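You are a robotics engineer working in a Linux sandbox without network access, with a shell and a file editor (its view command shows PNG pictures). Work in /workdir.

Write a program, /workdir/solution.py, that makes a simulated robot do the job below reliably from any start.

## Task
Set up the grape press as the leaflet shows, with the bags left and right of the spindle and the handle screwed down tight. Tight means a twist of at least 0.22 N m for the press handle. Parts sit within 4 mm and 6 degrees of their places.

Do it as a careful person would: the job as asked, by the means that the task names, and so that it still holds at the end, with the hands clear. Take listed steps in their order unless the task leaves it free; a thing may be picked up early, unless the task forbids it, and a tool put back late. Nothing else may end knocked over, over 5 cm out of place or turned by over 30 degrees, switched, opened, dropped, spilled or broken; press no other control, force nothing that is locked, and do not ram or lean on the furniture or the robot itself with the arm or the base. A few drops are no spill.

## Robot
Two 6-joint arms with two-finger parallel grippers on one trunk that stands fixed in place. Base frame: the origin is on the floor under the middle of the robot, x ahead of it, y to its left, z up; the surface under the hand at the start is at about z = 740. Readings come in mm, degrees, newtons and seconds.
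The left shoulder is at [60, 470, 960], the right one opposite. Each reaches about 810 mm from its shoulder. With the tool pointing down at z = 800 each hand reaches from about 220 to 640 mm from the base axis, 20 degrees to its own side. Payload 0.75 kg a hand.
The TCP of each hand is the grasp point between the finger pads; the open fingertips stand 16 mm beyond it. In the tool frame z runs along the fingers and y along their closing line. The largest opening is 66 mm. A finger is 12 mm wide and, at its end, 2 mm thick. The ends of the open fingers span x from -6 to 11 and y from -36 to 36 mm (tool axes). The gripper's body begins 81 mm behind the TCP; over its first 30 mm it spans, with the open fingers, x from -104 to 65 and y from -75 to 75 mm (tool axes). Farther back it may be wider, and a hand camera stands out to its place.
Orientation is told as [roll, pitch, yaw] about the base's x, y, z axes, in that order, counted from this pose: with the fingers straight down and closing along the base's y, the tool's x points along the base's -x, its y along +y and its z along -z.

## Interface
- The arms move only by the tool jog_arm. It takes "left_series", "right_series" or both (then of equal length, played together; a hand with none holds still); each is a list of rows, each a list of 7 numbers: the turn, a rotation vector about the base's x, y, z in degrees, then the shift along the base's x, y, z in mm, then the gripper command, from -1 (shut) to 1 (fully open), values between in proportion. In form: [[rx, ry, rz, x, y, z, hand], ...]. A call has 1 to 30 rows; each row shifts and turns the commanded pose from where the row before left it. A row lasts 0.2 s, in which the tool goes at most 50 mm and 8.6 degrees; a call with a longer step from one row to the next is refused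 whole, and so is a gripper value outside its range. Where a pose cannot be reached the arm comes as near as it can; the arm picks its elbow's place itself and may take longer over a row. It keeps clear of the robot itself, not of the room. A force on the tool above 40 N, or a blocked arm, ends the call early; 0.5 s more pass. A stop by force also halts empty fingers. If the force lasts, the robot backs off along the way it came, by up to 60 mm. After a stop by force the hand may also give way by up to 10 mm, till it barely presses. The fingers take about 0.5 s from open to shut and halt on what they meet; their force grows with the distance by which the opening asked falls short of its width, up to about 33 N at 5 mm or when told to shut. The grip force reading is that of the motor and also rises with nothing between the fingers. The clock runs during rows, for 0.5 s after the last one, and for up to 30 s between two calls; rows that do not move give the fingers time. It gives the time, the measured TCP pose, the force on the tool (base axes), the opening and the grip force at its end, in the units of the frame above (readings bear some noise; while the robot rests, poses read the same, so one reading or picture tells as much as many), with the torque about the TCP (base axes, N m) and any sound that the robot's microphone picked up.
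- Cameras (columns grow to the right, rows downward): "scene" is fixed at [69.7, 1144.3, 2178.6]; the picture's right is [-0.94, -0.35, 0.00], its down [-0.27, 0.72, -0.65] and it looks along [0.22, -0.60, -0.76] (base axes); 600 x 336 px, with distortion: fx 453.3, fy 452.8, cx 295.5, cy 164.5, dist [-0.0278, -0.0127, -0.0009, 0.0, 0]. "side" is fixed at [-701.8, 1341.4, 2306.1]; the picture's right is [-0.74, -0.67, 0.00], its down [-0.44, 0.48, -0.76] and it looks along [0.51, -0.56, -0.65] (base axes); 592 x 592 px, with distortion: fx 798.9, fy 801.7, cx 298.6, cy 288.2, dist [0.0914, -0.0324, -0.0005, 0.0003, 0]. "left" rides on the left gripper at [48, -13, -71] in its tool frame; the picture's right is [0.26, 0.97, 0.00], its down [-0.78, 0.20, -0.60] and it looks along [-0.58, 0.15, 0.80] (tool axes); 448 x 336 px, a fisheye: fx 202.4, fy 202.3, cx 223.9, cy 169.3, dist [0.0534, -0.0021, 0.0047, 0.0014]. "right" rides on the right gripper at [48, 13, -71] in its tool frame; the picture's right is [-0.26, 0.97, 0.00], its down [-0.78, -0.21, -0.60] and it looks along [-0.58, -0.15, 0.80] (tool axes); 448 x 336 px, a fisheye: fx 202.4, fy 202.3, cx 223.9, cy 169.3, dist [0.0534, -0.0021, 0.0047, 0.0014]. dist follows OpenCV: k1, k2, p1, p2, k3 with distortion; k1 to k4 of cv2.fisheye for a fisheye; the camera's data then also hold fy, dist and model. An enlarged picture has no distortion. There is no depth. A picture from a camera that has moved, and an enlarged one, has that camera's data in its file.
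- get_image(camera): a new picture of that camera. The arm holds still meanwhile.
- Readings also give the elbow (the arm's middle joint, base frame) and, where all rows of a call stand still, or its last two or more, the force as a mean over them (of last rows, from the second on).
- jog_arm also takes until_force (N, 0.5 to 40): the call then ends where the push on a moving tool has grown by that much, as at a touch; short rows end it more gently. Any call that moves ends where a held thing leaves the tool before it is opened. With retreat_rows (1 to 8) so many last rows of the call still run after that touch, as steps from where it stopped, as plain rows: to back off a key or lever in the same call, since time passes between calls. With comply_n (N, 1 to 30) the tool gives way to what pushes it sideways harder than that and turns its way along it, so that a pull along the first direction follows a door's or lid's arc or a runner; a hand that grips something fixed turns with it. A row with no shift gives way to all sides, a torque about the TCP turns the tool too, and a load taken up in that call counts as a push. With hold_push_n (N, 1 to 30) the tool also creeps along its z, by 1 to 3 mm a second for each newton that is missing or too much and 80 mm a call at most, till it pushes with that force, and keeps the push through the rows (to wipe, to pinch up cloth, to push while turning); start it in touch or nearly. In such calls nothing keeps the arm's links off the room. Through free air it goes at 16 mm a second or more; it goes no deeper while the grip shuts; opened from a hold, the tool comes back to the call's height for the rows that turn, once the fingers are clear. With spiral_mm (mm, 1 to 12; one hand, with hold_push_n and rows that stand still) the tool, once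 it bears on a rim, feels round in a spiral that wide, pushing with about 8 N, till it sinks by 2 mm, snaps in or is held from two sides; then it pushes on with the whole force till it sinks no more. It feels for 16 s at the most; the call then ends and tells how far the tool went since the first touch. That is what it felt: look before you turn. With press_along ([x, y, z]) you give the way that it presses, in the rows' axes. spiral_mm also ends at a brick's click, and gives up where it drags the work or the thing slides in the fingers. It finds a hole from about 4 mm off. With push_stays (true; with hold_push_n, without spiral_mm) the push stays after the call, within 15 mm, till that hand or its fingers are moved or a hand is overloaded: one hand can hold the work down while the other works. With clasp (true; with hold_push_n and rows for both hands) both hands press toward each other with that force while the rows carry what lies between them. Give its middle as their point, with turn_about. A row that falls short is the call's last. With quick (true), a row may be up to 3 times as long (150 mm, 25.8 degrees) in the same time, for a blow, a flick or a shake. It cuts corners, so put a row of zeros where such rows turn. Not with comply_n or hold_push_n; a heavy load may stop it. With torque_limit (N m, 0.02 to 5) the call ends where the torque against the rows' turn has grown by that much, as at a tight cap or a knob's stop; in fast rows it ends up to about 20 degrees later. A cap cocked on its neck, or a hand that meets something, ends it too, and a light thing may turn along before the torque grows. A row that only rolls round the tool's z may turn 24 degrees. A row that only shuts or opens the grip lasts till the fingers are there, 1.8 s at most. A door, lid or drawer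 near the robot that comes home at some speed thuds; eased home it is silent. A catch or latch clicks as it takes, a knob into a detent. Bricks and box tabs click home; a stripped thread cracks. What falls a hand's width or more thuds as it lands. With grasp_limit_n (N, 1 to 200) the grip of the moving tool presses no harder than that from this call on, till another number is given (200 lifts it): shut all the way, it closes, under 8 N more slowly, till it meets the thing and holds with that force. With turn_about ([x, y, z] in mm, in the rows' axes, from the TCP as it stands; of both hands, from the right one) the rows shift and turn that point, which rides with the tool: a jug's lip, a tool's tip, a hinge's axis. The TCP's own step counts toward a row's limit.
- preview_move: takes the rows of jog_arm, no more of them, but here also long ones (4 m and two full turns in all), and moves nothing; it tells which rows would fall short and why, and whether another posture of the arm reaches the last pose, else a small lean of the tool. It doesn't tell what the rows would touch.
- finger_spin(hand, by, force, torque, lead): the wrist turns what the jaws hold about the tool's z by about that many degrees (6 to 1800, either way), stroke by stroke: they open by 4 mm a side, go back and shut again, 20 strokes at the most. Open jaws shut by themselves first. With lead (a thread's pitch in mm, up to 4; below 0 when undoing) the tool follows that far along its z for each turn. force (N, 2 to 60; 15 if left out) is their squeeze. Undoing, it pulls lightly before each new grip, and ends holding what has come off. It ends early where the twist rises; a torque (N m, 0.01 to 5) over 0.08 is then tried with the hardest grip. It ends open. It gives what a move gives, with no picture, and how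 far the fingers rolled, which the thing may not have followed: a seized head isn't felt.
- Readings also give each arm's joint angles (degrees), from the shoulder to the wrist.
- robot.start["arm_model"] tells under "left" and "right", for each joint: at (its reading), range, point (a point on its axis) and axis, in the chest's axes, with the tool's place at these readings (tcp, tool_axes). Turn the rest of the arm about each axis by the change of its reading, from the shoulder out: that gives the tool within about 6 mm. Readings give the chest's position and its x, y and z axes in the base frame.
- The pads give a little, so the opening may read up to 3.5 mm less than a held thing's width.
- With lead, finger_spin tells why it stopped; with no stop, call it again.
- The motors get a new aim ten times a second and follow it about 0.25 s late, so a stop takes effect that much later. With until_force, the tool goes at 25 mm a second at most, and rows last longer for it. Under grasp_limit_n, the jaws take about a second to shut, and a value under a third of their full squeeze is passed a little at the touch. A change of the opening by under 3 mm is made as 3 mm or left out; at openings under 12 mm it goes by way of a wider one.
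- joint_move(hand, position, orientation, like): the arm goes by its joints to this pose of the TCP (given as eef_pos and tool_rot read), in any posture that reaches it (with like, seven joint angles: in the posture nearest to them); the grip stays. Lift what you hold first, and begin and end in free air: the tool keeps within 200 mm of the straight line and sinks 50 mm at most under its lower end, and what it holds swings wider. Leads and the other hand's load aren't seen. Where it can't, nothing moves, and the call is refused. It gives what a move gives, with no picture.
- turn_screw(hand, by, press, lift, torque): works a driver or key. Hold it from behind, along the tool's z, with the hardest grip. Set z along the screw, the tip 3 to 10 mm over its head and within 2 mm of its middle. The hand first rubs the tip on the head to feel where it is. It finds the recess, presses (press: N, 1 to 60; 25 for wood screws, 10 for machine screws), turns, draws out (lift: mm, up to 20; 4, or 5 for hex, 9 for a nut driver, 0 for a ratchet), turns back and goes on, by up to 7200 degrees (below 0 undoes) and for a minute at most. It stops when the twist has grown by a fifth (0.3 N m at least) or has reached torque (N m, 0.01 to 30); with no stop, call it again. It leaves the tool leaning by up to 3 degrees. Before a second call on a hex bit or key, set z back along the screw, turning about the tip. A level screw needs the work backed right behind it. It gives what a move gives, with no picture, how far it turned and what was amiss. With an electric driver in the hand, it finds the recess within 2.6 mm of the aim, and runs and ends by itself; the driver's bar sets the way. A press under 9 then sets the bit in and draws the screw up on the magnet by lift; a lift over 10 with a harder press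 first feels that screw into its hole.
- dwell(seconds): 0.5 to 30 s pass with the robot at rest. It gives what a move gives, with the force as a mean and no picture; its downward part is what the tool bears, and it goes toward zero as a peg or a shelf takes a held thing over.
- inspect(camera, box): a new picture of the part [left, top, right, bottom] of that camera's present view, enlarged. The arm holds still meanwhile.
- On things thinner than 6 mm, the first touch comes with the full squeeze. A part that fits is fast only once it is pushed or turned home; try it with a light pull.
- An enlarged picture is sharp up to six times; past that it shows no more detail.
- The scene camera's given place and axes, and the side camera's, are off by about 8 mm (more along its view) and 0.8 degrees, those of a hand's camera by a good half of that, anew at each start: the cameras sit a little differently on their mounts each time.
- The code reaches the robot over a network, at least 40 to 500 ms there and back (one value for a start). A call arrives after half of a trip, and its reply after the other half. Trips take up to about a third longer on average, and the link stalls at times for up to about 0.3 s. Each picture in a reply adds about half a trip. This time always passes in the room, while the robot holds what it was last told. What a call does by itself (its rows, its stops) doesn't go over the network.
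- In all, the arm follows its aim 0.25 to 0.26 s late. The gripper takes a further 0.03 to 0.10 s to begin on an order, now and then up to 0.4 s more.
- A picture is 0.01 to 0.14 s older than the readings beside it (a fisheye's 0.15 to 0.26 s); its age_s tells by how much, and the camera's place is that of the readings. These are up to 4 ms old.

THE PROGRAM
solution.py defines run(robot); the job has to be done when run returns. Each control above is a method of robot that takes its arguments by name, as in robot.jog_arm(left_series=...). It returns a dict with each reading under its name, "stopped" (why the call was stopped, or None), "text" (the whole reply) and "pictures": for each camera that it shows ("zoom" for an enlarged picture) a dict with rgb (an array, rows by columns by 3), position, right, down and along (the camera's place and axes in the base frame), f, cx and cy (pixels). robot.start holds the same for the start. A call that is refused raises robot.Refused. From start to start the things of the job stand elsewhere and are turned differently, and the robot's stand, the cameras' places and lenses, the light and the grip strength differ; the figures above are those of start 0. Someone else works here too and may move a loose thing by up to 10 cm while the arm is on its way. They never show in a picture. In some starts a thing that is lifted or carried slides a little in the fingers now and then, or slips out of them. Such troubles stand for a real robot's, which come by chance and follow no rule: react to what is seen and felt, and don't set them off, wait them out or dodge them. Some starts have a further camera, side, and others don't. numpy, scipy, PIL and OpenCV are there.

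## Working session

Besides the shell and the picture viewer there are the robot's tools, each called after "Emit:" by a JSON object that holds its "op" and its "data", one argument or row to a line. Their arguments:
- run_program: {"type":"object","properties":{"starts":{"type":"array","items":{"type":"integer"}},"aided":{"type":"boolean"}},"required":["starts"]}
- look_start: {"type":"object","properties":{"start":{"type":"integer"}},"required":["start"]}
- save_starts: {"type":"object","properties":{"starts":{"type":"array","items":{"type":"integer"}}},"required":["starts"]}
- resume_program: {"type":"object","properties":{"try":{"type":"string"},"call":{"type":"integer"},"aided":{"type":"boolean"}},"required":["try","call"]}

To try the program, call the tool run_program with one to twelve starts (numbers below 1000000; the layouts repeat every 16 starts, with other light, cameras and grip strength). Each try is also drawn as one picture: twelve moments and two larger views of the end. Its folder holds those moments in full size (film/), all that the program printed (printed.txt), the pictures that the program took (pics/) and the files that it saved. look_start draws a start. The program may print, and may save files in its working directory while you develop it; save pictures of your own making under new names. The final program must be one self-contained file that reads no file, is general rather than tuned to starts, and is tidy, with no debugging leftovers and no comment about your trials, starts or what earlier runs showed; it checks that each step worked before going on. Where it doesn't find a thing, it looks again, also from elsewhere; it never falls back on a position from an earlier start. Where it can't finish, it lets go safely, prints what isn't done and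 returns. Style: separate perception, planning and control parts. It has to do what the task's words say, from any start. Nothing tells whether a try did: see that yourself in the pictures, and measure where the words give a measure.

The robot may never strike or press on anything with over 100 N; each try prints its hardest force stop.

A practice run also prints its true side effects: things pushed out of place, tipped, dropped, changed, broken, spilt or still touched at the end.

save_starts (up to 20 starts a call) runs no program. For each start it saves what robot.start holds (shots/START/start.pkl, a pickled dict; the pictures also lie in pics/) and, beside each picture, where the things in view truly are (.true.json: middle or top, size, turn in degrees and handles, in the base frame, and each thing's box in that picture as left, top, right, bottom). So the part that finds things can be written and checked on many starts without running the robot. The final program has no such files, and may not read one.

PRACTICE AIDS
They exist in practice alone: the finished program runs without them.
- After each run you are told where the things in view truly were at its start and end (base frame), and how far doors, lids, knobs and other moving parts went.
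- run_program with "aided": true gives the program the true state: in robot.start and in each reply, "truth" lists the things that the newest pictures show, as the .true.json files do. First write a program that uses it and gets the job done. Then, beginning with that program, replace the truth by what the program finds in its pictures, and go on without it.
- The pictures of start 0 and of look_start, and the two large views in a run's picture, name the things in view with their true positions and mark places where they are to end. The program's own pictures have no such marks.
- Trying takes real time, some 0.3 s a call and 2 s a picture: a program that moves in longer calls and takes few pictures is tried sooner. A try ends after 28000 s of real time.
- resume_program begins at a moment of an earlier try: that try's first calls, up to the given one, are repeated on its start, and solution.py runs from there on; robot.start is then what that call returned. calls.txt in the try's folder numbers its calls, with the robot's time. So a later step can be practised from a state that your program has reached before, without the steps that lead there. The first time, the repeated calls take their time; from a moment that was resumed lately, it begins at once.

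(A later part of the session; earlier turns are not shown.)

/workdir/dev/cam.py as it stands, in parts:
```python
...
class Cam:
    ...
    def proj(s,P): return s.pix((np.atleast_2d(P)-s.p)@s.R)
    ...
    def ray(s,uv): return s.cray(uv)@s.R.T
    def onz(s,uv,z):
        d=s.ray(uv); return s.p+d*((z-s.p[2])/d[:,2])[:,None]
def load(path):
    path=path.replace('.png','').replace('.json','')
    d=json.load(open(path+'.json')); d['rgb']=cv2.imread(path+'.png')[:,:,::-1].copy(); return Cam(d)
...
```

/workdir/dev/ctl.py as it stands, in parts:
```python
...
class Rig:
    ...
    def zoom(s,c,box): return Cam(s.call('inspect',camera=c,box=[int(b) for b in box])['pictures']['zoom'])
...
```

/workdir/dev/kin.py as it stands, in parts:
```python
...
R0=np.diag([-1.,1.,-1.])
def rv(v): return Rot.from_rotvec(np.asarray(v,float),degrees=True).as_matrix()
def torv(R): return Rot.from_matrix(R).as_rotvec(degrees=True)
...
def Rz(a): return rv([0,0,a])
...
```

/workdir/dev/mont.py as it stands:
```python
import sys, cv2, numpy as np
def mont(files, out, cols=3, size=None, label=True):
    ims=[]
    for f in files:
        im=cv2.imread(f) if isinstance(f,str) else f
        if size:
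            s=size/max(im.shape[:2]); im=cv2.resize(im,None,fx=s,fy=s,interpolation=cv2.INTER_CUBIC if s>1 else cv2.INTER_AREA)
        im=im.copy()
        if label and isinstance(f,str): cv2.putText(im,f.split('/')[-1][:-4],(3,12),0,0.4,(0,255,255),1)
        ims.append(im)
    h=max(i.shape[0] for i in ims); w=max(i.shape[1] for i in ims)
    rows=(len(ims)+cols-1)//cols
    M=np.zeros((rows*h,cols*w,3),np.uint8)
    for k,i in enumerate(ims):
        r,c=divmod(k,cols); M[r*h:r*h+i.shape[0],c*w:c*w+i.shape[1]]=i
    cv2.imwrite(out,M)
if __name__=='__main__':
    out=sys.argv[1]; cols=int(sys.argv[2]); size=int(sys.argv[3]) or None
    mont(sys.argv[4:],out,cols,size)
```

View /workdir/view/a.png

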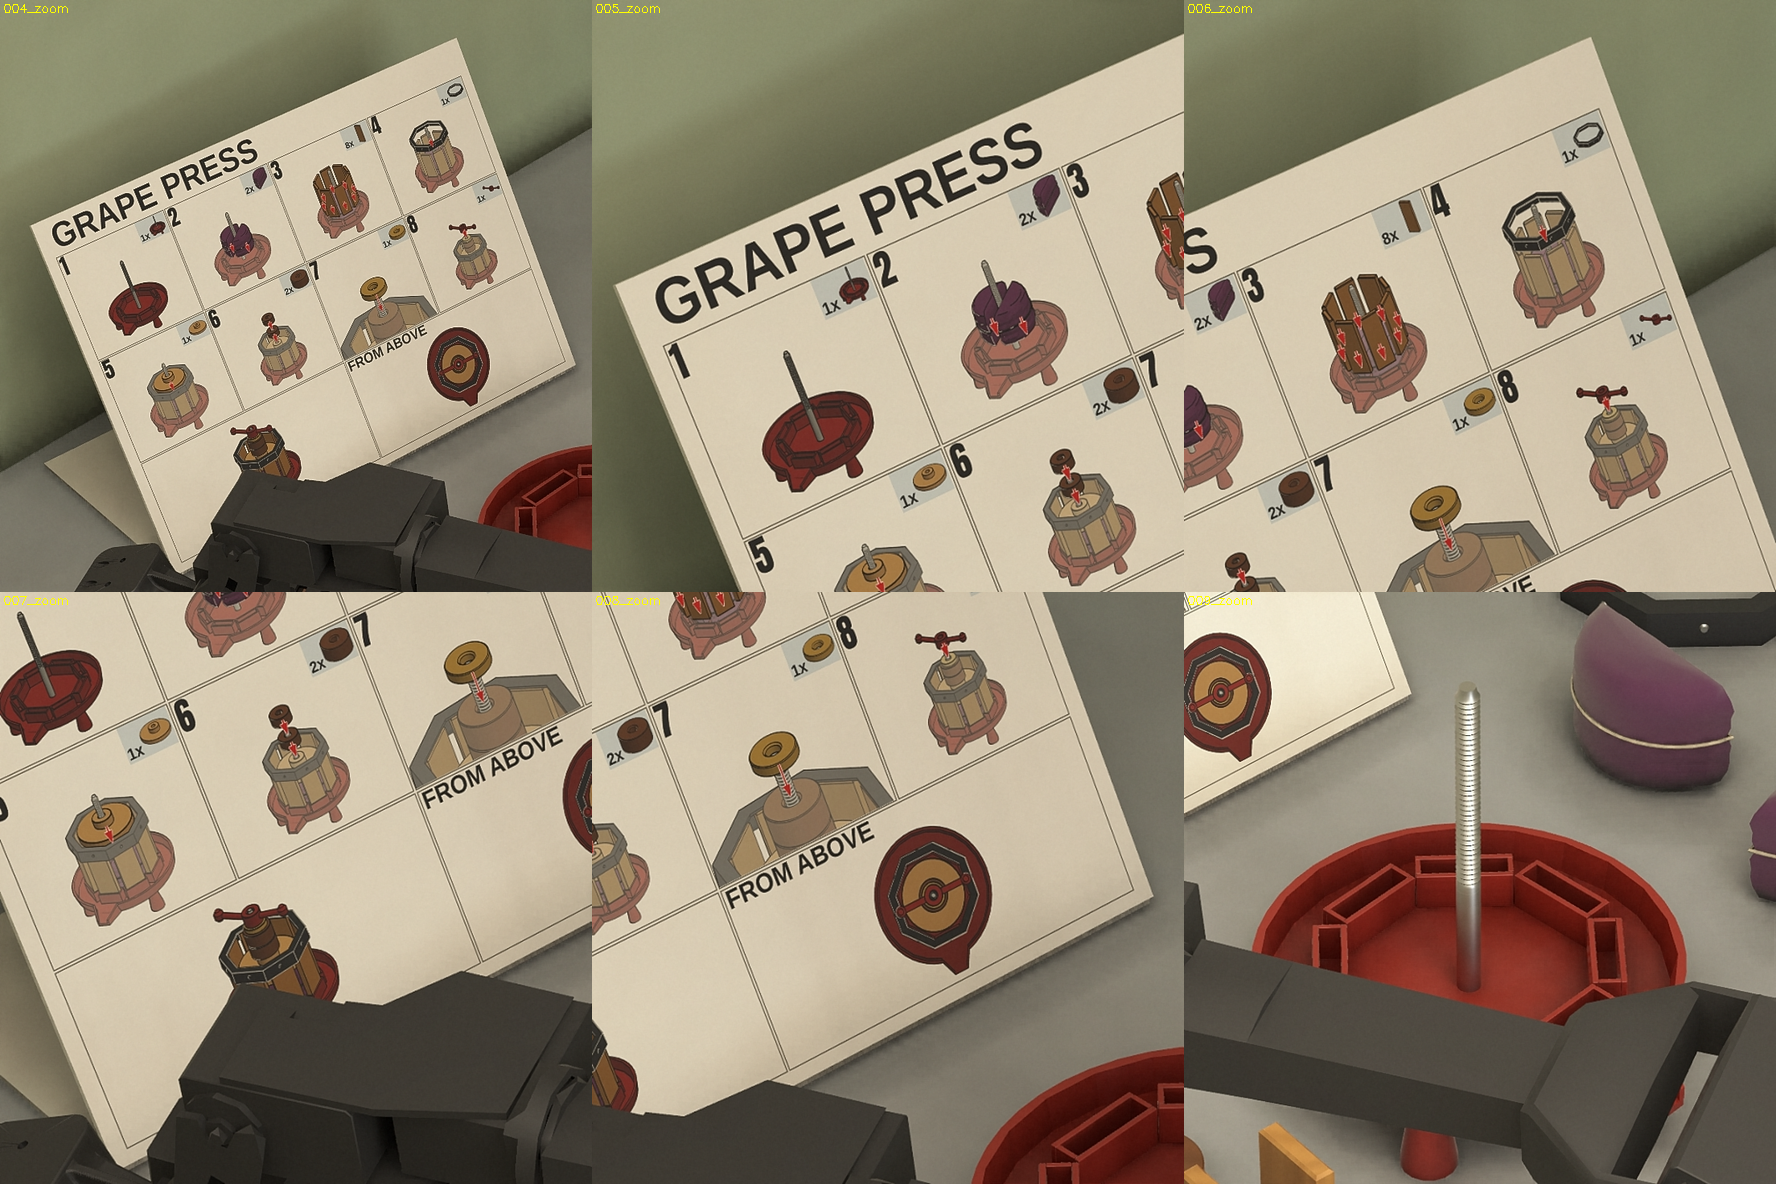

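```bash
cd /workdir; P=runs/003_start0/pics; python3 dev/mont.py view/a.png 4 0 $(ls $P/*zoom.png | sed -n '8p;9p;10p;13p;16p;17p;18p;20p') $(ls $P/*_left.png | sed -n '2p;4p;7p') $(ls $P/*_right.png | sed -n '3p'); cat $P/013*.json; ls $P | tail -5; python3 -c "
import pickle
L=pickle.load(open('runs/003_start0/log.pkl','rb'))
for e in L[12:14]: print(e['name'],e['args'],e['reply'].keys(), e['reply']['truth'])
"|cut -c1-900
```

```text
{"position": [284.9, 238.2, 1109.3], "right": [0.4717, 0.8818, -0.0034], "down": [0.7139, -0.3796, 0.5885], "along": [0.5177, -0.28, -0.8085], "f": 202.4, "cx": 223.9, "cy": 169.3, "fy": 202.3, "dist": [0.0534, -0.0021, 0.0047, 0.0014], "model": "fisheye", "age_s": 0.252}062_zoom.png
066_right.json
066_right.png
067_zoom.json
067_zoom.png
jog_arm {'left_series': [[1.1181091779629575e-14, 1.3662591708654712e-14, -4.927809384838578e-15, 10.17132680046916, -9.536273614718567, -1.7604075574110993, 1.0], [-8.407014533497825e-15, -9.741668696549657e-15, 1.2446630219996538e-14, 10.032120923616844, -9.386087803567307, -2.4037229292166558, 1.0], [1.3076596372963456e-15, 8.582596163398315e-16, -1.1121253890093632e-14, 9.871085422770136, -9.21535925047695, -3.0374669376640213, 1.0], [2.56693256091267e-15, 1.6552082112538998e-15, 5.928543494426201e-15, 9.688535722303925, -9.02446168577822, -3.6602464301088276, 1.0], [-5.870007162877342e-15, -6.250604714528975e-15, -8.687219802417558e-15, 9.484834805305923, -8.813812860661159, -4.270692525368531, 1.0], [6.382898282626215e-15, 5.697832005802828e-15, 8.844197165060863e-15, 9.260392455067574, -8.583873589797719, -4.867463620230751, 1.0], [0, 0, 0, 0, 0, 0, 1.0], [0, 0, 0, 0, 0, 0, 1.0]]}
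get_image {'camera': 'left'} dict_keys(['stopped', 'text', 'taken', 'truth', 'pictures']) [{'name': 'oak stave', 'centre': [365.0, 394.0, 803.0], 'size': [10.0, 42.0, 115.0], 'yaw': -98.0, 'tilt': 0, 'foot_top_z': [746.0, 861.0]}, {'name': 'oak stave', 'centre': [359.0, 350.0, 803.0], 'size': [10.0, 42.0, 115.0], 'yaw': -98.0, 'tilt': 0, 'foot_top_z': [746.0, 861.0]}, {'name': 'oak stave', 'centre': [353.0, 307.0, 803.0], 'size': [10.0, 42.0, 115.0], 'yaw': -98.0, 'tilt': 0, 'foot_top_z': [746.0, 861.0]}, {'name': 'oak stave', 'centre': [346.0, 263.0, 803.0], 'size': [10.0, 42.0, 115.0], 'yaw': -98.0, 'tilt': 0, 'foot_top_z': [746.0, 861.0]}, {'name': 'oak stave', 'centre': [444.0, 383.0, 803.0], 'size': [10.0, 42.0, 115.0], 'yaw': -98.0, 'tilt': 0, 'foot_top_z': [746.0, 861.0]}, {'name': 'oak stave', 'centre': [438.0, 339.0, 803.0], 'size': [10.0, 42.0, 115.0], 'yaw': -98.0, 'tilt': 0, 
```

View /workdir/view/a.png

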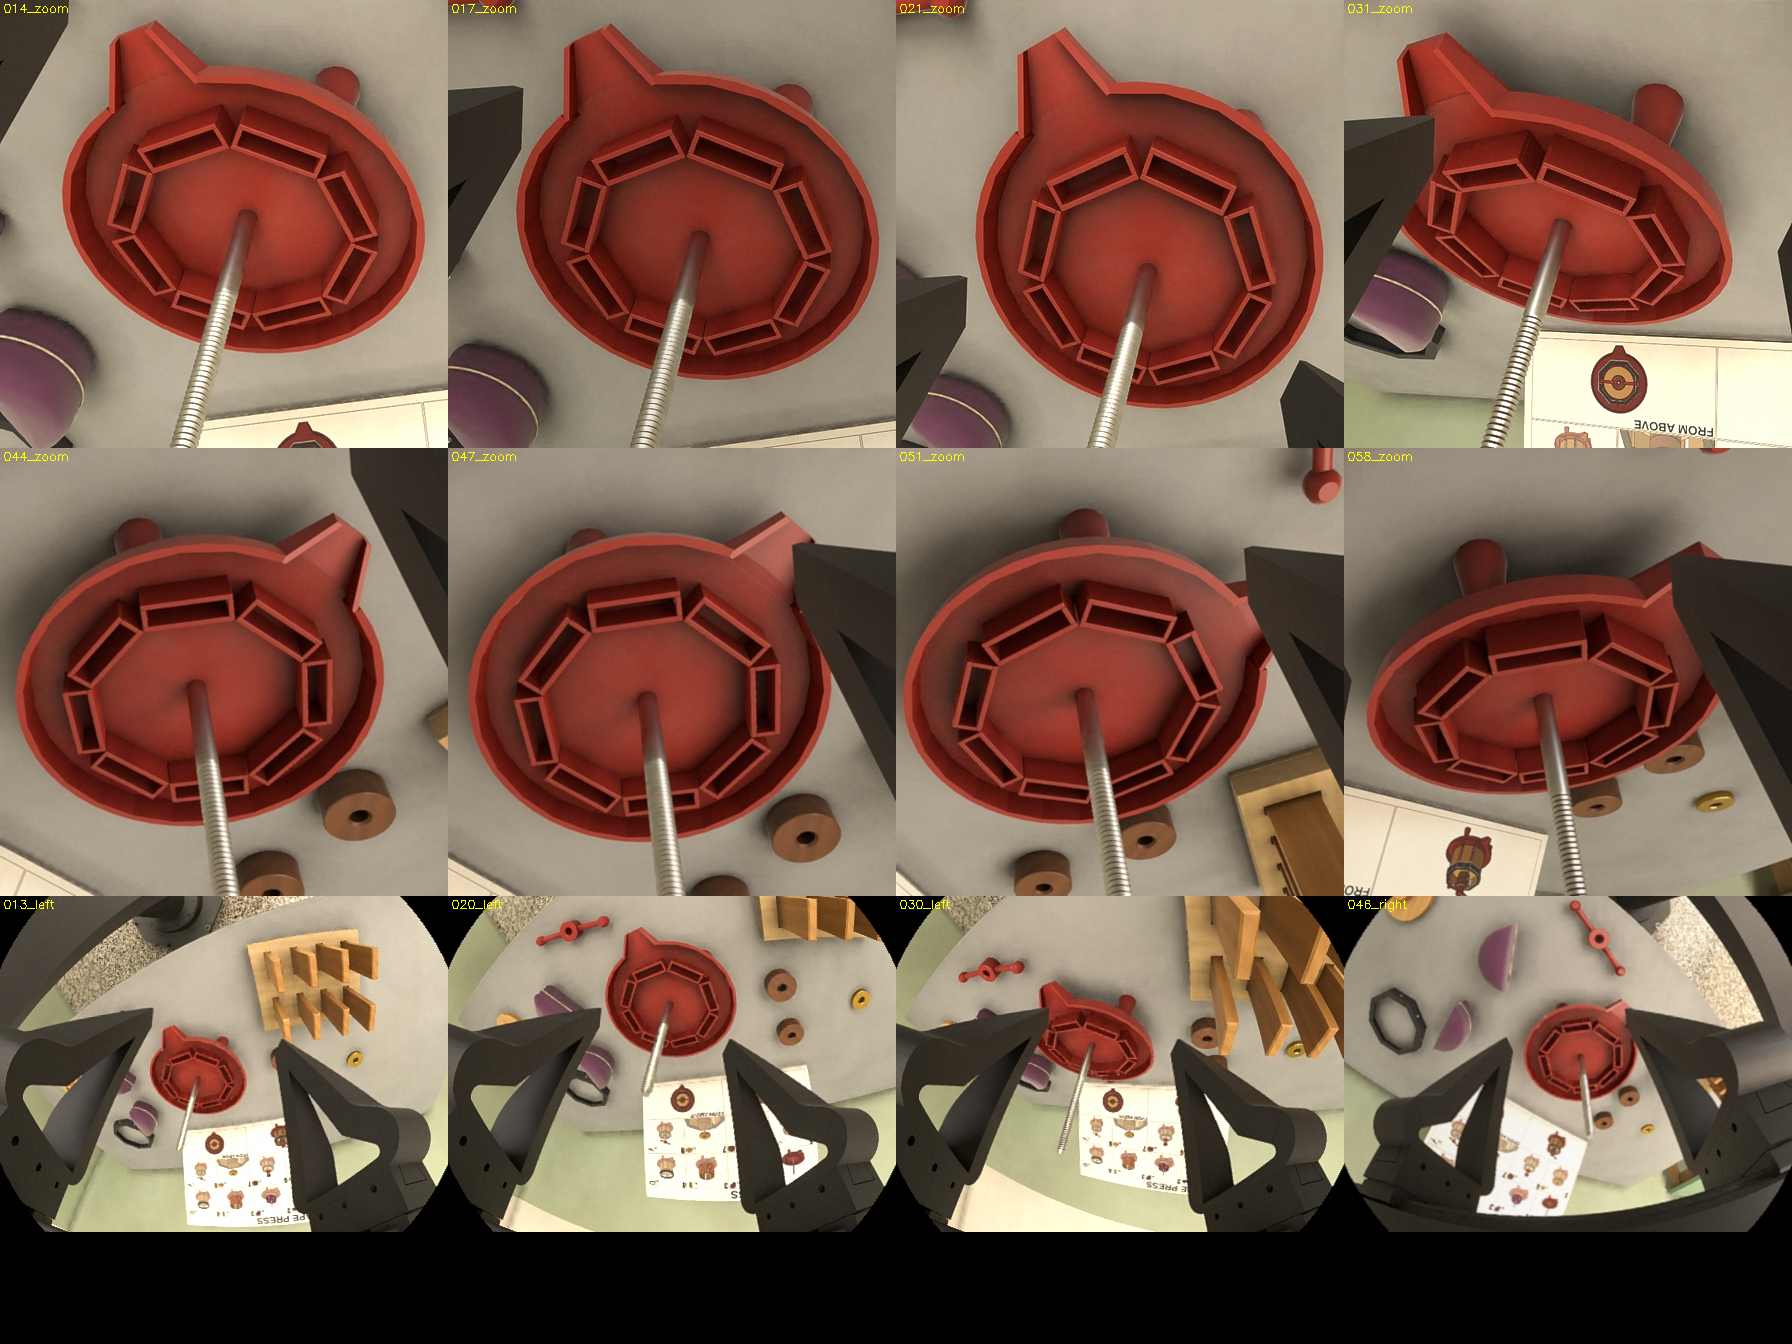

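```bash
cd /workdir; python3 - <<'EOF'
import sys; sys.path.insert(0,'dev')
from cam import *
P='runs/003_start0/pics/'
a=load(P+'021_zoom'); b=load(P+'047_zoom'); s=load(P+'009_zoom')
print(a.d['f'],b.d['f'],s.d['f'])
im=np.hstack([cv2.resize(cv2.imread(P+n+'.png'),None,fx=2,fy=2,interpolation=cv2.INTER_CUBIC) for n in ('021_zoom','047_zoom')])
cv2.imwrite('view/a.png',im)
print('spindle foot/tip side', s.ray([1468-1184,988-592]), s.onz([1468-1184,988-592],770))
for z in (785,790,795):
    print(z,s.onz([[1252-1184,958-592],[1686-1184,962-592],[1468-1184,824-592],[1417-1184,857-592],[1513-1184,856-592],[1513-1184,872-592],[1312-1184,927-592],[1624-1184,920-592]],z).round(1))
EOF
```

```text
502.2 629.7 4828.3
spindle foot/tip side [[ 0.517215   -0.5501834  -0.65558132]] [[510.09232352  52.25905781 770.        ]]
785 [[590.5 119.1 785. ]
 [433.5 -20.3 785. ]
 [583.4 -26.8 785. ]
 [584.4   9.3 785. ]
 [549.8 -23.4 785. ]
 [541.4 -14.2 785. ]
 [585.3  82.9 785. ]
 [476.5 -23.7 785. ]]
790 [[586.3 123.2 790. ]
 [429.8 -15.8 790. ]
 [579.2 -22.3 790. ]
 [580.2  13.7 790. ]
 [545.7 -18.9 790. ]
 [537.3  -9.8 790. ]
 [581.1  87.1 790. ]
 [472.6 -19.2 790. ]]
795 [[582.  127.2 795. ]
 [426.  -11.4 795. ]
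 [575.  -17.8 795. ]
 [575.9  18.  795. ]
 [541.5 -14.5 795. ]
 [533.2  -5.3 795. ]
 [576.8  91.2 795. ]
 [468.7 -14.7 795. ]]
```

View /workdir/view/a.png

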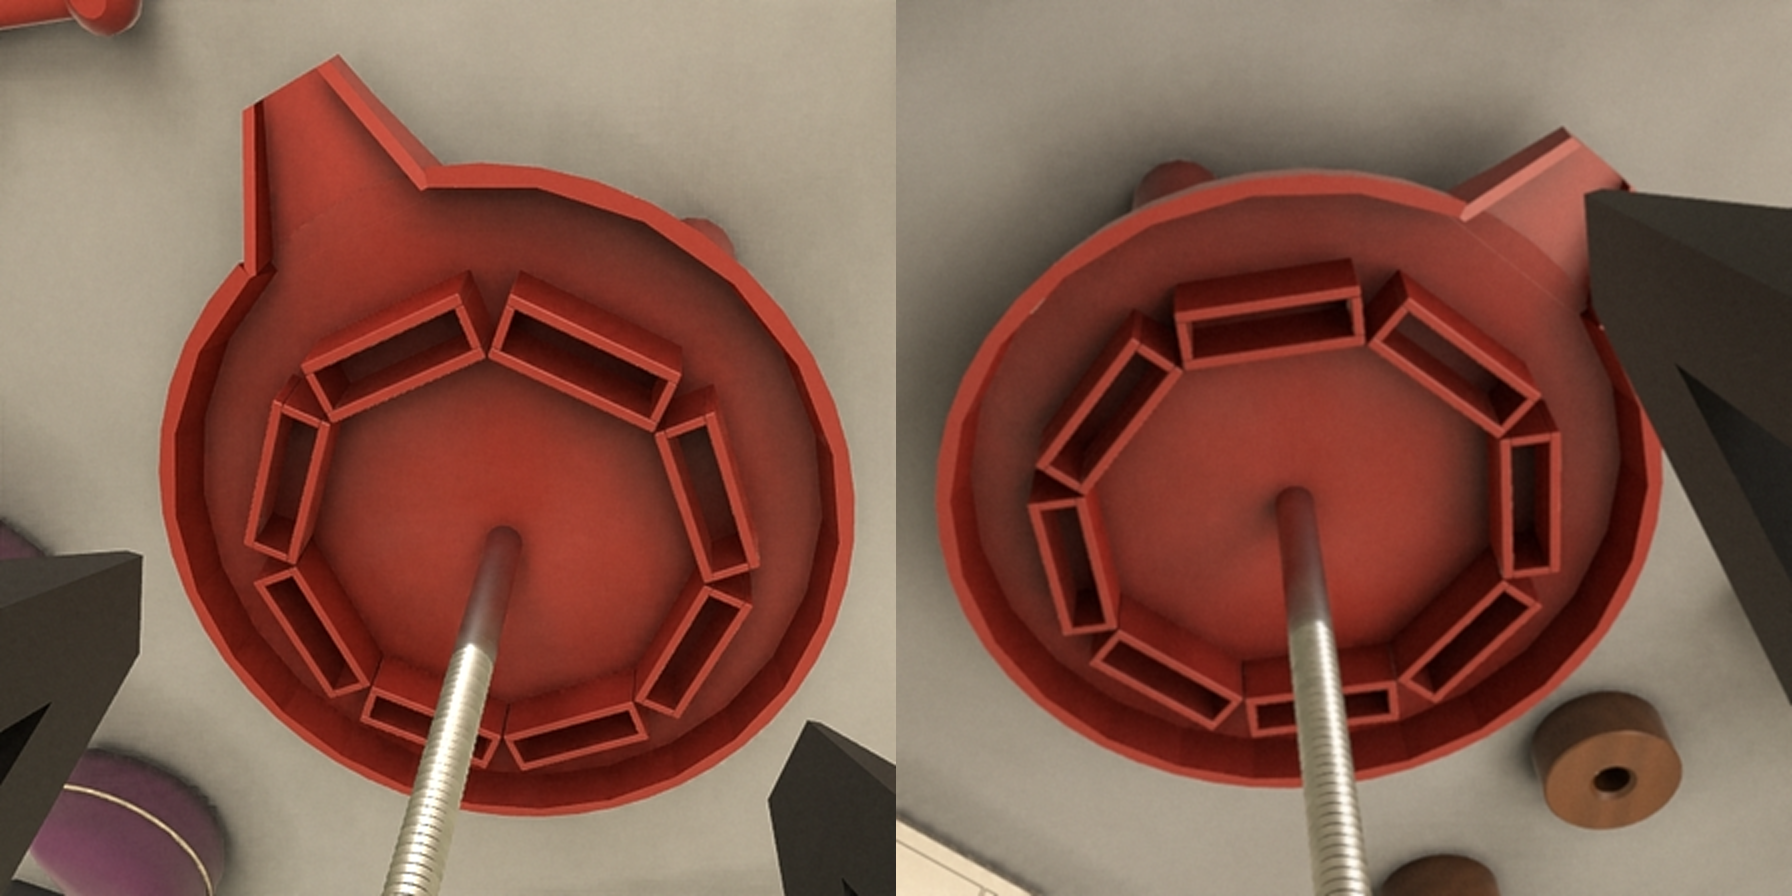

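```bash
cd /workdir; cat > dev/edge.py <<'EOF'
import numpy as np, cv2, copy
from kin import *
from cam import *
from scipy.optimize import least_squares
def find(cam,field,P,T,S,reach,along=2):
    u=cam.proj(P); t=cam.proj(P+0.5*T)-u; s=cam.proj(P+0.5*S)-u
    t/=np.linalg.norm(t,axis=1)[:,None]+1e-12; n=np.c_[-t[:,1],t[:,0]]; n*=np.sign((n*s).sum(1)+1e-12)[:,None]
    k=np.arange(-reach-1,reach+1.01,0.5); a=np.arange(-along,along+1)
    g=u[:,None,None]+n[:,None,None]*k[None,:,None,None]+t[:,None,None]*a[None,None,:,None]
    g=g.reshape(len(u),-1,2).astype(np.float32)
    v=cv2.remap(field,g[...,0],g[...,1],cv2.INTER_CUBIC,borderMode=cv2.BORDER_REPLICATE).reshape(len(u),len(k),len(a)).mean(2)
    d=v[:,3:]-v[:,:-3]; kk=(k[3:]+k[:-3])/2
    i=np.clip(np.argmax(d,1),1,d.shape[1]-2); j=np.arange(len(u))
    a_,b,c=d[j,i-1],d[j,i],d[j,i+1]
    off=kk[i]+0.5*np.clip(0.5*(a_-c)/np.minimum(a_-2*b+c,-1e-9),-1,1)
    H,W=field.shape; ok=(u[:,0]>2)&(u[:,0]<W-3)&(u[:,1]>2)&(u[:,1]<H-3)&(b>=a_)&(b>=c)
    return u+n*off[:,None],n,b*ok
def seg(a,b,S,step=4,margin=2):
    a,b=np.array(a,float),np.array(b,float); L=np.linalg.norm(b-a); n=max(1,int((L-2*margin)/step)+1) if isinstance(step,(int,float)) else step[0]
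    t=(np.linspace(margin,L-margin,n) if n>1 else np.array([L/2]))/L
    return np.c_[a+(b-a)*t[:,None],np.tile((b-a)/L,(n,1)),np.tile(S,(n,1))]
def ring(r,z,sign,ang):
    a=np.radians(ang); c,s=np.cos(a),np.sin(a); o=0*a
    return np.c_[r*c,r*s,z+o,-s,c,o,sign*c,sign*s,o]
def turn(E,R,p=0): return np.c_[E[:,:3]@R.T+p,E[:,3:6]@R.T,E[:,6:]@R.T]
def moved(cam,x,about):
    c=copy.copy(cam); R=rv(x[:3]); c.R=R@cam.R; c.p=R@(cam.p-about)+about+x[3:]; return c
def draw(cam,P,col=(0,255,0),im=None,s=2):
    if im is None: im=cv2.resize(cam.rgb[:,:,::-1],None,fx=s,fy=s,interpolation=cv2.INTER_CUBIC)
    for u in (cam.proj(P) if P.shape[1]>=3 else P):
        if np.abs(u).max()<5000: cv2.circle(im,tuple(np.round((u+0.5)*s-0.5).astype(int)),1,col,-1)
    return im
def redness(rgb):
    f=rgb.astype(np.float32)+8; return (f[...,0]-f[...,1])/(f[...,0]+f[...,1])
EOF
cat > dev/geo1.py <<'EOF'
import sys,glob,pickle
from edge import *
P='/workdir/runs/003_start0/pics/'
names=[f[-12:-4] for f in sorted(glob.glob(P+'*zoom.png'))][5:]
names.remove('010_zoom')
# base frame: origin on the axis at socket top height, x away from the spout
G=dict(ap=66.,iw=22.,it=6.,ow=24.,ot=8.,R=106.,zr=0.,zb=-20,rs=6.,zf=-16.)
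def model(G,cam):
    E=[];kind=[]
    for k in range(8):
        e=[]
        for w,t,sg in ((G['iw'],G['it'],1),(G['ow'],G['ot'],-1)):
            a=G['ap']
            e+=[seg([a+t,-w,0],[a+t,w,0],[sg,0,0],(8,),3),seg([a-t,-w,0],[a-t,w,0],[-sg,0,0],(8,),3)]
            e+=[seg([a-t,w,0],[a+t,w,0],[0,sg,0],(2,),3.5),seg([a-t,-w,0],[a+t,-w,0],[0,-sg,0],(2,),3.5)]
        e=turn(np.vstack(e),Rz(45*k)); E.append(e); kind+=[0]*len(e)
    ang=np.arange(-155,156,4.)
    top=ring(G['R'],G['zr'],-1,ang); far=((cam.p-top[:,:3])*top[:,6:]).sum(1)>0
    bot=ring(G['R'],G['zb'],-1,ang)
    return np.vstack(E+[top,bot]),np.array(kind+list(np.where(far,1,-1))+list(np.where(far,-1,2)))
cams=[]
for n in names:
    c=load(P+n); c.name=n; c.p0,c.R0=c.p.copy(),c.R.copy()
    yaw=-12; B=np.array([503,55,790.])
    c.p=Rz(-yaw)@(c.p-B); c.R=Rz(-yaw)@c.R
    c.red=cv2.GaussianBlur(redness(c.rgb),(0,0),0.7); c.lum=np.log(c.rgb[...,0].astype(np.float32)+10)
    # coarse: shift by silhouette
    best=None
    E,kind=model(G,c); 
    gx,gy=cv2.Sobel(cv2.GaussianBlur(c.red,(0,0),2),-1,1,0),cv2.Sobel(cv2.GaussianBlur(c.red,(0,0),2),-1,0,1)
    e=E[kind==1]; u=c.proj(e[:,:3]); nn=c.proj(e[:,:3]+e[:,6:])-u; nn/=np.linalg.norm(nn,axis=1)[:,None]
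    sh=np.mgrid[-60:61:2,-60:61:2].reshape(2,-1).T
    g=(u[None]+sh[:,None]).astype(np.float32)
    sc=(cv2.remap(gx,g[...,0],g[...,1],1)*nn[:,0]+cv2.remap(gy,g[...,0],g[...,1],1)*nn[:,1]).sum(1)
    d=sh[sc.argmax()]; u0=c.proj(np.zeros(3)); a,b=c.ray(u0+d)[0],c.ray(u0)[0]
    c.R=rv(np.degrees(np.cross(a,b)))@c.R
    cams.append(c)
def measure(c,G,reach,kinds):
    E,kind=model(G,c); u=np.zeros((len(E),2)); n=u.copy(); w=np.zeros(len(E))
    for k,f,th in ((0,c.lum,0.08),(1,c.red,0.1),(2,c.red,0.1)):
        if k not in kinds: continue
        m=kind==k
        if m.any():
            u[m],n[m],s=find(c,f,E[m,:3],E[m,3:6],E[m,6:],reach); w[m]=s>th
    return u,n,w
def fit1(c,G,reach,kinds,prior=0.3):
    u,n,w=measure(c,G,reach,kinds); E,_=model(G,c)
    r=least_squares(lambda x:np.r_[((moved(c,x,0).proj(E[:,:3])-u)*n).sum(1)*w,x[:3]*prior*3,x[3:]*prior],np.zeros(6),loss='cauchy',f_scale=max(0.5,reach/4))
    return moved(c,r.x,0)
out=[]
for c in cams:
    c=fit1(c,G,12,(1,),1)
    # yaw search
    sc=[]
    for y in np.arange(-22,23,1.5):
        cc=moved(c,np.array([0,0,y,0,0,0]),0); E,kind=model(G,cc); m=kind==0
        sc.append((np.minimum(find(cc,c.lum,E[m,:3],E[m,3:6],E[m,6:],4)[2],0.5).mean(),y))
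    c=moved(c,np.array([0,0,max(sc)[1],0,0,0]),0); print(c.name,max(sc))
    for reach in (8,6,4,3,3): c=fit1(c,G,reach,(0,1),0.1)
    out.append(c)
cams=out
keys=['iw','it','ow','ot','R','zr','zb']
for it,reach in enumerate((5,4,3,2,2)):
    M=[measure(c,G,reach+(3 if it<2 else 0)*0,(0,1,2)) for c in cams]
    def res(x):
        g=dict(G); g.update({k:G[k]+v for k,v in zip(keys,x)})
        return np.concatenate([((moved(c,x[len(keys)+6*i:][:6],0).proj(model(g,c)[0][:,:3])-u)*n).sum(1)*w for i,(c,(u,n,w)) in enumerate(zip(cams,M))])
    N=len(M[0][2]); S=np.zeros((N*len(cams),len(keys)+6*len(cams))); S[:,:len(keys)]=1
    for i in range(len(cams)): S[i*N:(i+1)*N,len(keys)+6*i:len(keys)+6*i+6]=1
    r=least_squares(res,np.zeros(S.shape[1]),jac_sparsity=S,loss='cauchy',f_scale=0.5,max_nfev=12,x_scale='jac')
    G.update({k:G[k]+v for k,v in zip(keys,r.x)}); cams=[moved(c,r.x[len(keys)+6*i:][:6],0) for i,c in enumerate(cams)]
    print({k:round(v,2) for k,v in G.items()},np.median(np.abs(r.fun[r.fun!=0])),(r.fun!=0).sum())
pickle.dump((G,cams),open('/workdir/dev/geo1.pkl','wb'))
from mont import mont
ims=[]
for c in cams:
    E,k=model(G,c); ims.append(draw(c,E[k>=0,:3]))
    R=c.R0@c.R.T; print(c.name,np.round(torv(R),2),np.round(c.p0-R@c.p,1))
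mont([ims[i] for i in (0,3,6,9,11,13)],'/workdir/view/a.png',3,640)
EOF
cd dev; time python3 geo1.py
```

```text
009_zoom (np.float32(0.08786818), np.float64(-7.0))
014_zoom (np.float32(0.21778464), np.float64(-7.0))
017_zoom (np.float32(0.24941936), np.float64(-7.0))
021_zoom (np.float32(0.25117278), np.float64(-7.0))
024_zoom (np.float32(0.20163345), np.float64(-7.0))
028_zoom (np.float32(0.21060936), np.float64(-4.0))
031_zoom (np.float32(0.13453592), np.float64(0.5))
035_zoom (np.float32(0.25301778), np.float64(-7.0))
039_zoom (np.float32(0.1952245), np.float64(-7.0))
044_zoom (np.float32(0.141978), np.float64(-14.5))
047_zoom (np.float32(0.19646767), np.float64(-8.5))
051_zoom (np.float32(0.14262196), np.float64(-16.0))
055_zoom (np.float32(0.11589356), np.float64(-16.0))
058_zoom (np.float32(0.15929611), np.float64(-10.0))
062_zoom (np.float32(0.2228117), np.float64(-11.5))
067_zoom (np.float32(0.2024472), np.float64(-13.0))
{'ap': 66.0, 'iw': np.float64(22.0), 'it': np.float64(6.0), 'ow': np.float64(24.0), 'ot': np.float64(8.0), 'R': np.float64(106.0), 'zr': np.float64(0.0), 'zb': np.float64(-20.0), 'rs': 6.0, 'zf': -16.0} 0.9262305349075577 4725
{'ap': 66.0, 'iw': np.float64(22.0), 'it': np.float64(6.0), 'ow': np.float64(24.0), 'ot': np.float64(8.0), 'R': np.float64(106.0), 'zr': np.float64(0.0), 'zb': np.float64(-20.0), 'rs': 6.0, 'zf': -16.0} 0.886382535097204 4612
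{'ap': 66.0, 'iw': np.float64(22.0), 'it': np.float64(6.0), 'ow': np.float64(24.0), 'ot': np.float64(8.0), 'R': np.float64(106.0), 'zr': np.float64(0.0), 'zb': np.float64(-20.0), 'rs': 6.0, 'zf': -16.0} 0.8499099835732888 4525
{'ap': 66.0, 'iw': np.float64(22.0), 'it': np.float64(6.0), 'ow': np.float64(24.0), 'ot': np.float64(8.0), 'R': np.float64(106.0), 'zr': np.float64(0.0), 'zb': np.float64(-20.0), 'rs': 6.0, 'zf': -16.0} 0.8036615624999013 4411
{'ap': 66.0, 'iw': np.float64(22.0), 'it': np.float64(6.0), 'ow': np.float64(24.0), 'ot': np.float64(8.0), 'R': np.float64(106.0), 'zr': np.float64(0.0), 'zb': np.float64(-20.0), 'rs': 6.0, 'zf': -16.0} 0.8036615624999013 4411
009_zoom [ 3.66 -0.11  0.19] [495.3  67.1 810.5]
014_zoom [ 4.02 -1.38 -4.78] [501.7  56.4 793.6]
017_zoom [ 4.09 -1.33 -4.64] [505.4  57.6 795. ]
021_zoom [ 4.48 -1.52 -4.58] [509.7  59.6 795.8]
024_zoom [ 3.87 -2.25 -4.97] [514.2  46.7 802.6]
028_zoom [ 4.32 -0.89 -5.53] [493.6  61.4 785.1]
031_zoom [-0.22 -1.43 -8.7 ] [507.4  40.6 774.7]
035_zoom [ 4.5  -1.62 -4.63] [507.1  62.5 794.8]
039_zoom [ 4.48 -1.59 -4.59] [511.2  59.1 795.6]
044_zoom [ 0.75 -0.59 -1.24] [513.6  51.8 800.3]
047_zoom [ 0.73 -0.46 -1.21] [513.1  53.6 797.6]
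051_zoom [ 0.57 -0.91 -1.31] [516.1  54.  797.4]
055_zoom [ 1.64 -0.36 -0.96] [510.9  55.6 797.8]
058_zoom [-0.02 -4.4  -1.93] [510.9  63.2 790. ]
062_zoom [ 1.28 -0.19 -1.09] [512.9  55.7 799.1]
067_zoom [ 0.56 -0.53 -1.2 ] [513.5  56.1 799.3]
real	0m6.182s
user	0m6.175s
sys	0m0.176s
```

View /workdir/view/a.png

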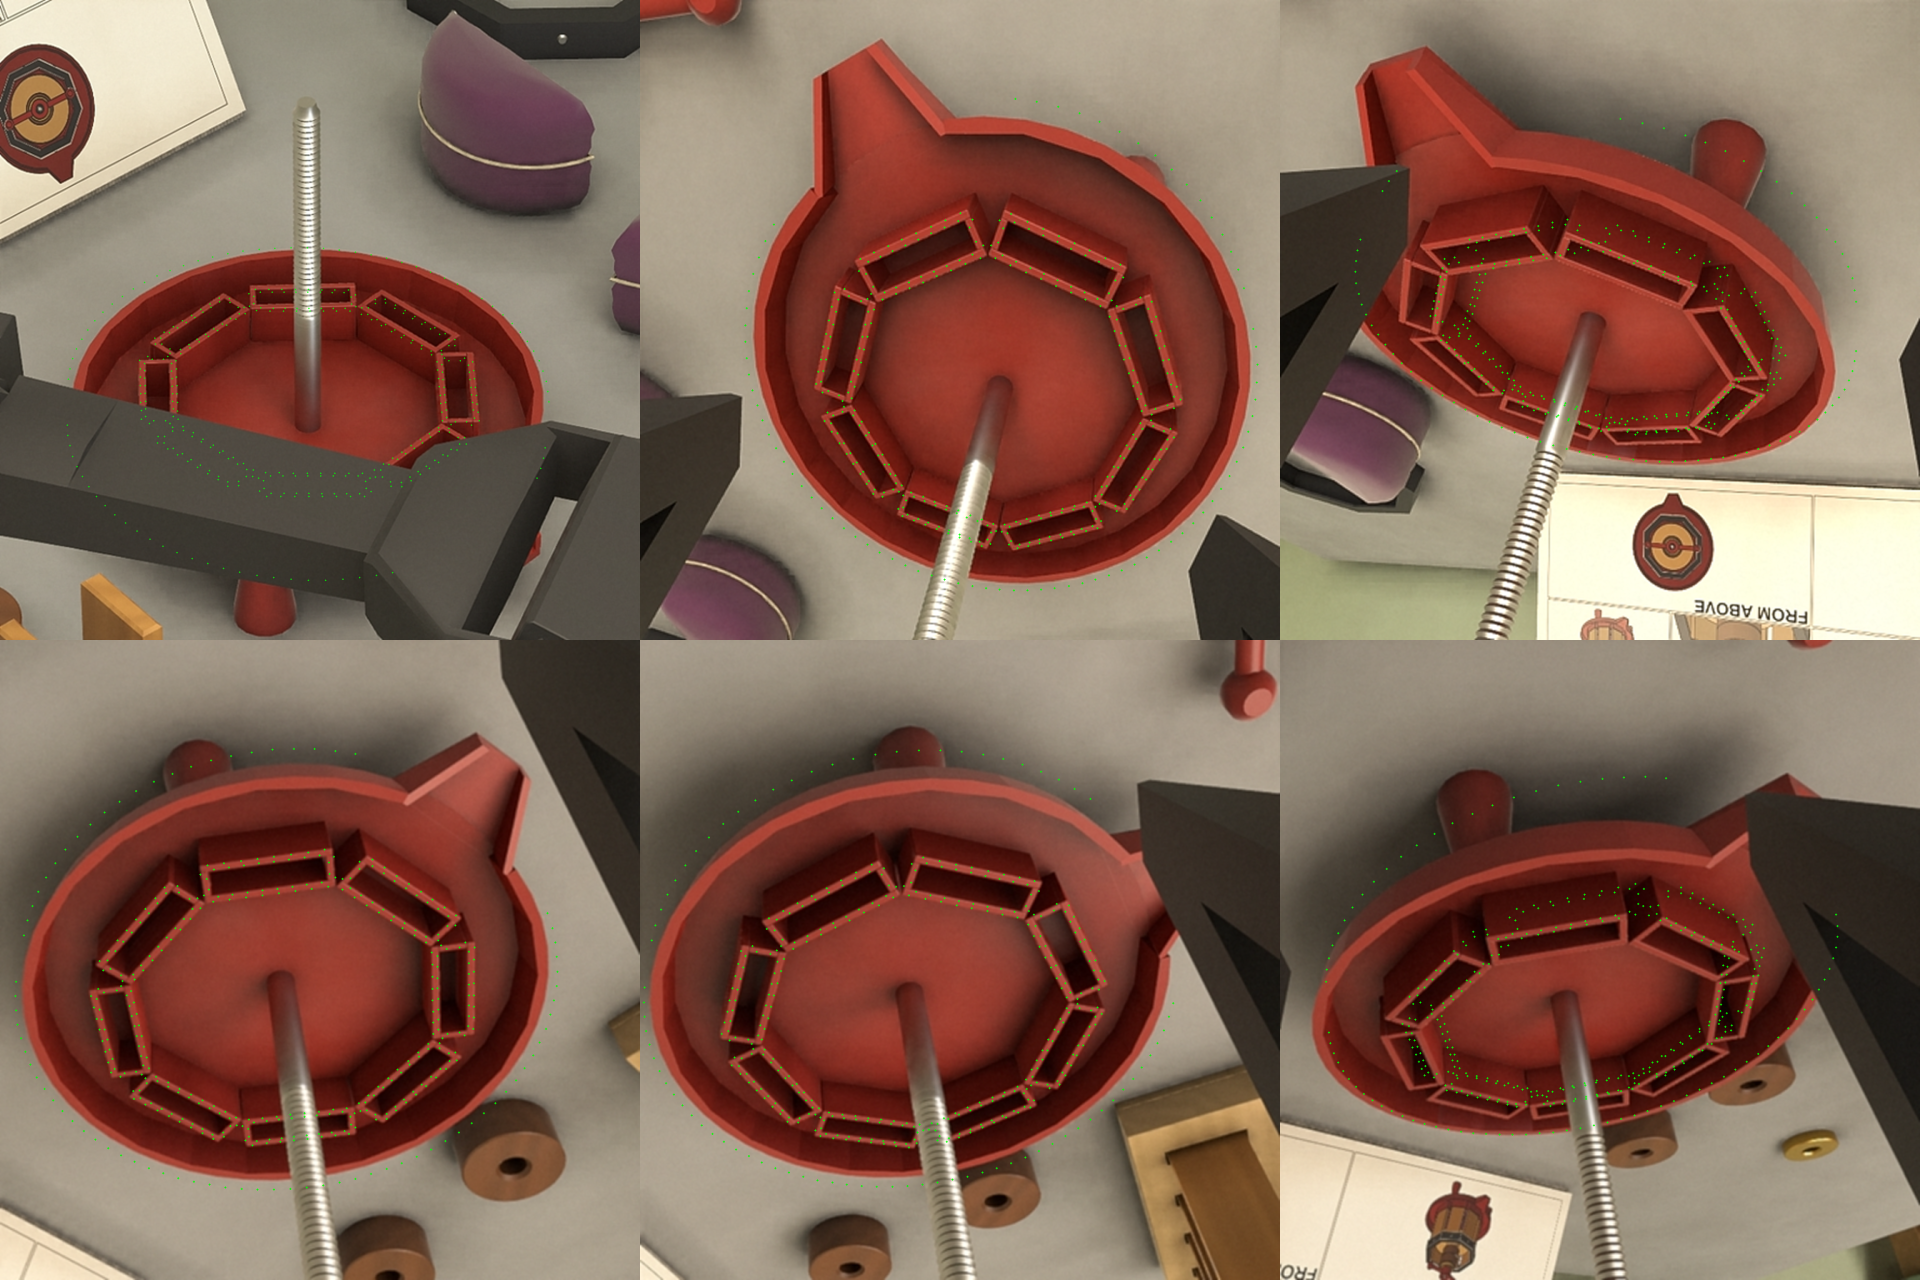

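```bash
cd /workdir/dev; cat >> edge.py <<'EOF'
def gn(res,n,scale=0.5,iters=4,eps=1e-3,x0=None,nrob=None,damp=1e-6):
    x=np.zeros(n) if x0 is None else np.array(x0,float)
    for _ in range(iters):
        r=res(x); J=np.array([(res(x+eps*e)-r)/eps for e in np.eye(n)]).T
        w=1/(1+(r/scale)**2)
        if nrob is not None: w[nrob:]=1
        x=x-np.linalg.solve(J.T@(J*w[:,None])+damp*np.eye(n),J.T@(w*r))
    return x,res(x)
EOF
python3 - <<'EOF'
s=open('geo1.py').read()
s=s.replace("R=106.,zr=0.,zb=-20,","R=104.,zr=2.,zb=-18,Rb=100.,").replace("bot=ring(G['R']","bot=ring(G['Rb']").replace("yaw=-12; B=np.array([503,55,790.])","yaw=-4; B=np.array([509,56,795.])").replace("'zr','zb']","'zr','zb','Rb']")
s=s.replace("c=fit1(c,G,12,(1,),1)","c=fit1(c,G,12,(1,),3)")
a=s.index("    N=len(M[0][2])"); b=s.index("    G.update({k:G[k]+v for k,v in zip(keys,r.x)})")
s=s[:a]+"    class r: pass\n    r.x,r.fun=gn(res,len(keys)+6*len(cams),scale=reach/4,iters=3)\n"+s[b:]
s=s.replace("measure(c,G,reach+(3 if it<2 else 0)*0,(0,1,2))","measure(c,G,reach,(0,1,2))").replace("(5,4,3,2,2)","(8,8,5,4,3,2,2)").replace("round(v,2)","round(float(v),2)")
open('geo1.py','w').write(s)
EOF
time python3 geo1.py | tail -20
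```

```text
{'ap': 66.0, 'iw': 21.06, 'it': 5.17, 'ow': 23.86, 'ot': 8.33, 'R': 103.78, 'zr': -3.97, 'zb': -3.54, 'Rb': 103.88, 'rs': 6.0, 'zf': -16.0} 0.15636653096888664 5516
{'ap': 66.0, 'iw': 21.06, 'it': 5.17, 'ow': 23.86, 'ot': 8.32, 'R': 103.75, 'zr': -3.91, 'zb': -3.54, 'Rb': 103.87, 'rs': 6.0, 'zf': -16.0} 0.15063711116118356 5441
{'ap': 66.0, 'iw': 21.07, 'it': 5.17, 'ow': 23.86, 'ot': 8.32, 'R': 103.74, 'zr': -3.88, 'zb': -3.56, 'Rb': 103.85, 'rs': 6.0, 'zf': -16.0} 0.1426142463570269 5321
{'ap': 66.0, 'iw': 21.07, 'it': 5.18, 'ow': 23.86, 'ot': 8.32, 'R': 103.74, 'zr': -3.87, 'zb': -3.56, 'Rb': 103.85, 'rs': 6.0, 'zf': -16.0} 0.14257069430733368 5317
009_zoom [ 0.25 -0.05 -0.15] [494.4  68.5 811.7]
014_zoom [ 3.99 -1.39 -4.78] [501.6  56.5 793.8]
017_zoom [ 4.01 -1.37 -4.66] [505.3  57.7 795.3]
021_zoom [ 4.4  -1.68 -4.58] [509.6  59.7 796. ]
024_zoom [ 3.91 -2.24 -4.9 ] [513.7  46.9 803.1]
028_zoom [ -1.12  -4.82 -11.58] [489.   70.7 786.7]
031_zoom [ -1.15  -1.57 -23.69] [504.9  45.7 782.8]
035_zoom [ 4.43 -1.73 -4.59] [507.   62.5 795. ]
039_zoom [ 4.32 -1.73 -4.6 ] [511.3  59.1 795.7]
044_zoom [ 0.87 -0.59 -1.2 ] [513.7  51.9 800.2]
047_zoom [ 0.83 -0.58 -1.24] [513.   53.6 797.8]
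051_zoom [ 0.53 -0.85 -1.29] [516.   53.9 797.5]
055_zoom [ 1.47 -0.25 -1.05] [510.3  55.3 798.5]
058_zoom [ 1.18 -0.28 -1.02] [513.7  55.3 801.1]
062_zoom [ 1.27 -0.3  -1.17] [513.   55.6 799.2]
067_zoom [ 0.74 -0.74 -1.25] [513.5  56.3 799. ]
real	0m51.572s
user	0m53.873s
sys	0m0.106s
```

```bash
cd /workdir/dev; python3 - <<'EOF'
import pickle
from edge import *
G,cams=pickle.load(open('geo1.pkl','rb')); C={c.name[:3]:c for c in cams}
def T(**k):
    ps=[C[n[1:]].p for n in k]; ds=[C[n[1:]].ray((np.array(v)+.5)/2-.5)[0] for n,v in k.items()]
    X=tri(ps,ds); return np.round(X,1),[round(float(np.linalg.norm(np.cross(X-p,d))),2) for p,d in zip(ps,ds)]
print('spout top corner A',T(c021=(338,55),c047=(1628-896,186)))
print('spout top corner B',T(c021=(243,110),c047=(1563-896,128)))
print('spout root B',T(c021=(255,275),c047=(1465-896,219)))
print('floor corner',T(c021=(504,735),c047=(1393-896,680)))
print('floor at socket',T(c021=(507,706),c047=(1244-896,660)))
c=C['009']
def axisz(c,uv):
    d=c.ray(uv)[0]; t=-(c.p[:2]@d[:2])/(d[:2]@d[:2]); return np.round(c.p+t*d,1)
for n,uv in (('tip',(283,93)),('thread end',(284,289)),('foot front',(284,400))): print(n,axisz(c,uv))
im=cv2.resize(c.rgb[70:420,200:370,::-1],None,fx=3,fy=3,interpolation=cv2.INTER_CUBIC)
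c=C['058']; im2=cv2.resize(c.rgb[:,:,::-1],(1050,1050),interpolation=cv2.INTER_CUBIC)
for z,col in ((-3.8,(0,255,0)),(-18,(255,0,0)),(-24,(0,255,255))):
    draw(c,ring(103.8 if z>-5 else 100,z,1,np.arange(0,360,4.))[:,:3],col,im2,1050/448)
cv2.imwrite('../view/a.png',np.hstack([im,im2]))
EOF
```

```text
spout top corner A (array([-125.5,   12.4,  -25.1]), [0.32, 0.32])
spout top corner B (array([-126. ,  -13.8,  -21. ]), [0.01, 0.01])
spout root B (array([-96.6, -24.3,  -4. ]), [0.27, 0.27])
floor corner (array([-5.9, 12.4, 73.6]), [10.2, 10.2])
floor at socket (array([24.8, -2.6, 32.5]), [0.36, 0.36])
tip [1.000e-01 1.000e-01 1.601e+02]
thread end [ 0.   0.  44.5]
foot front [  0.2   0.2 -24.5]
```

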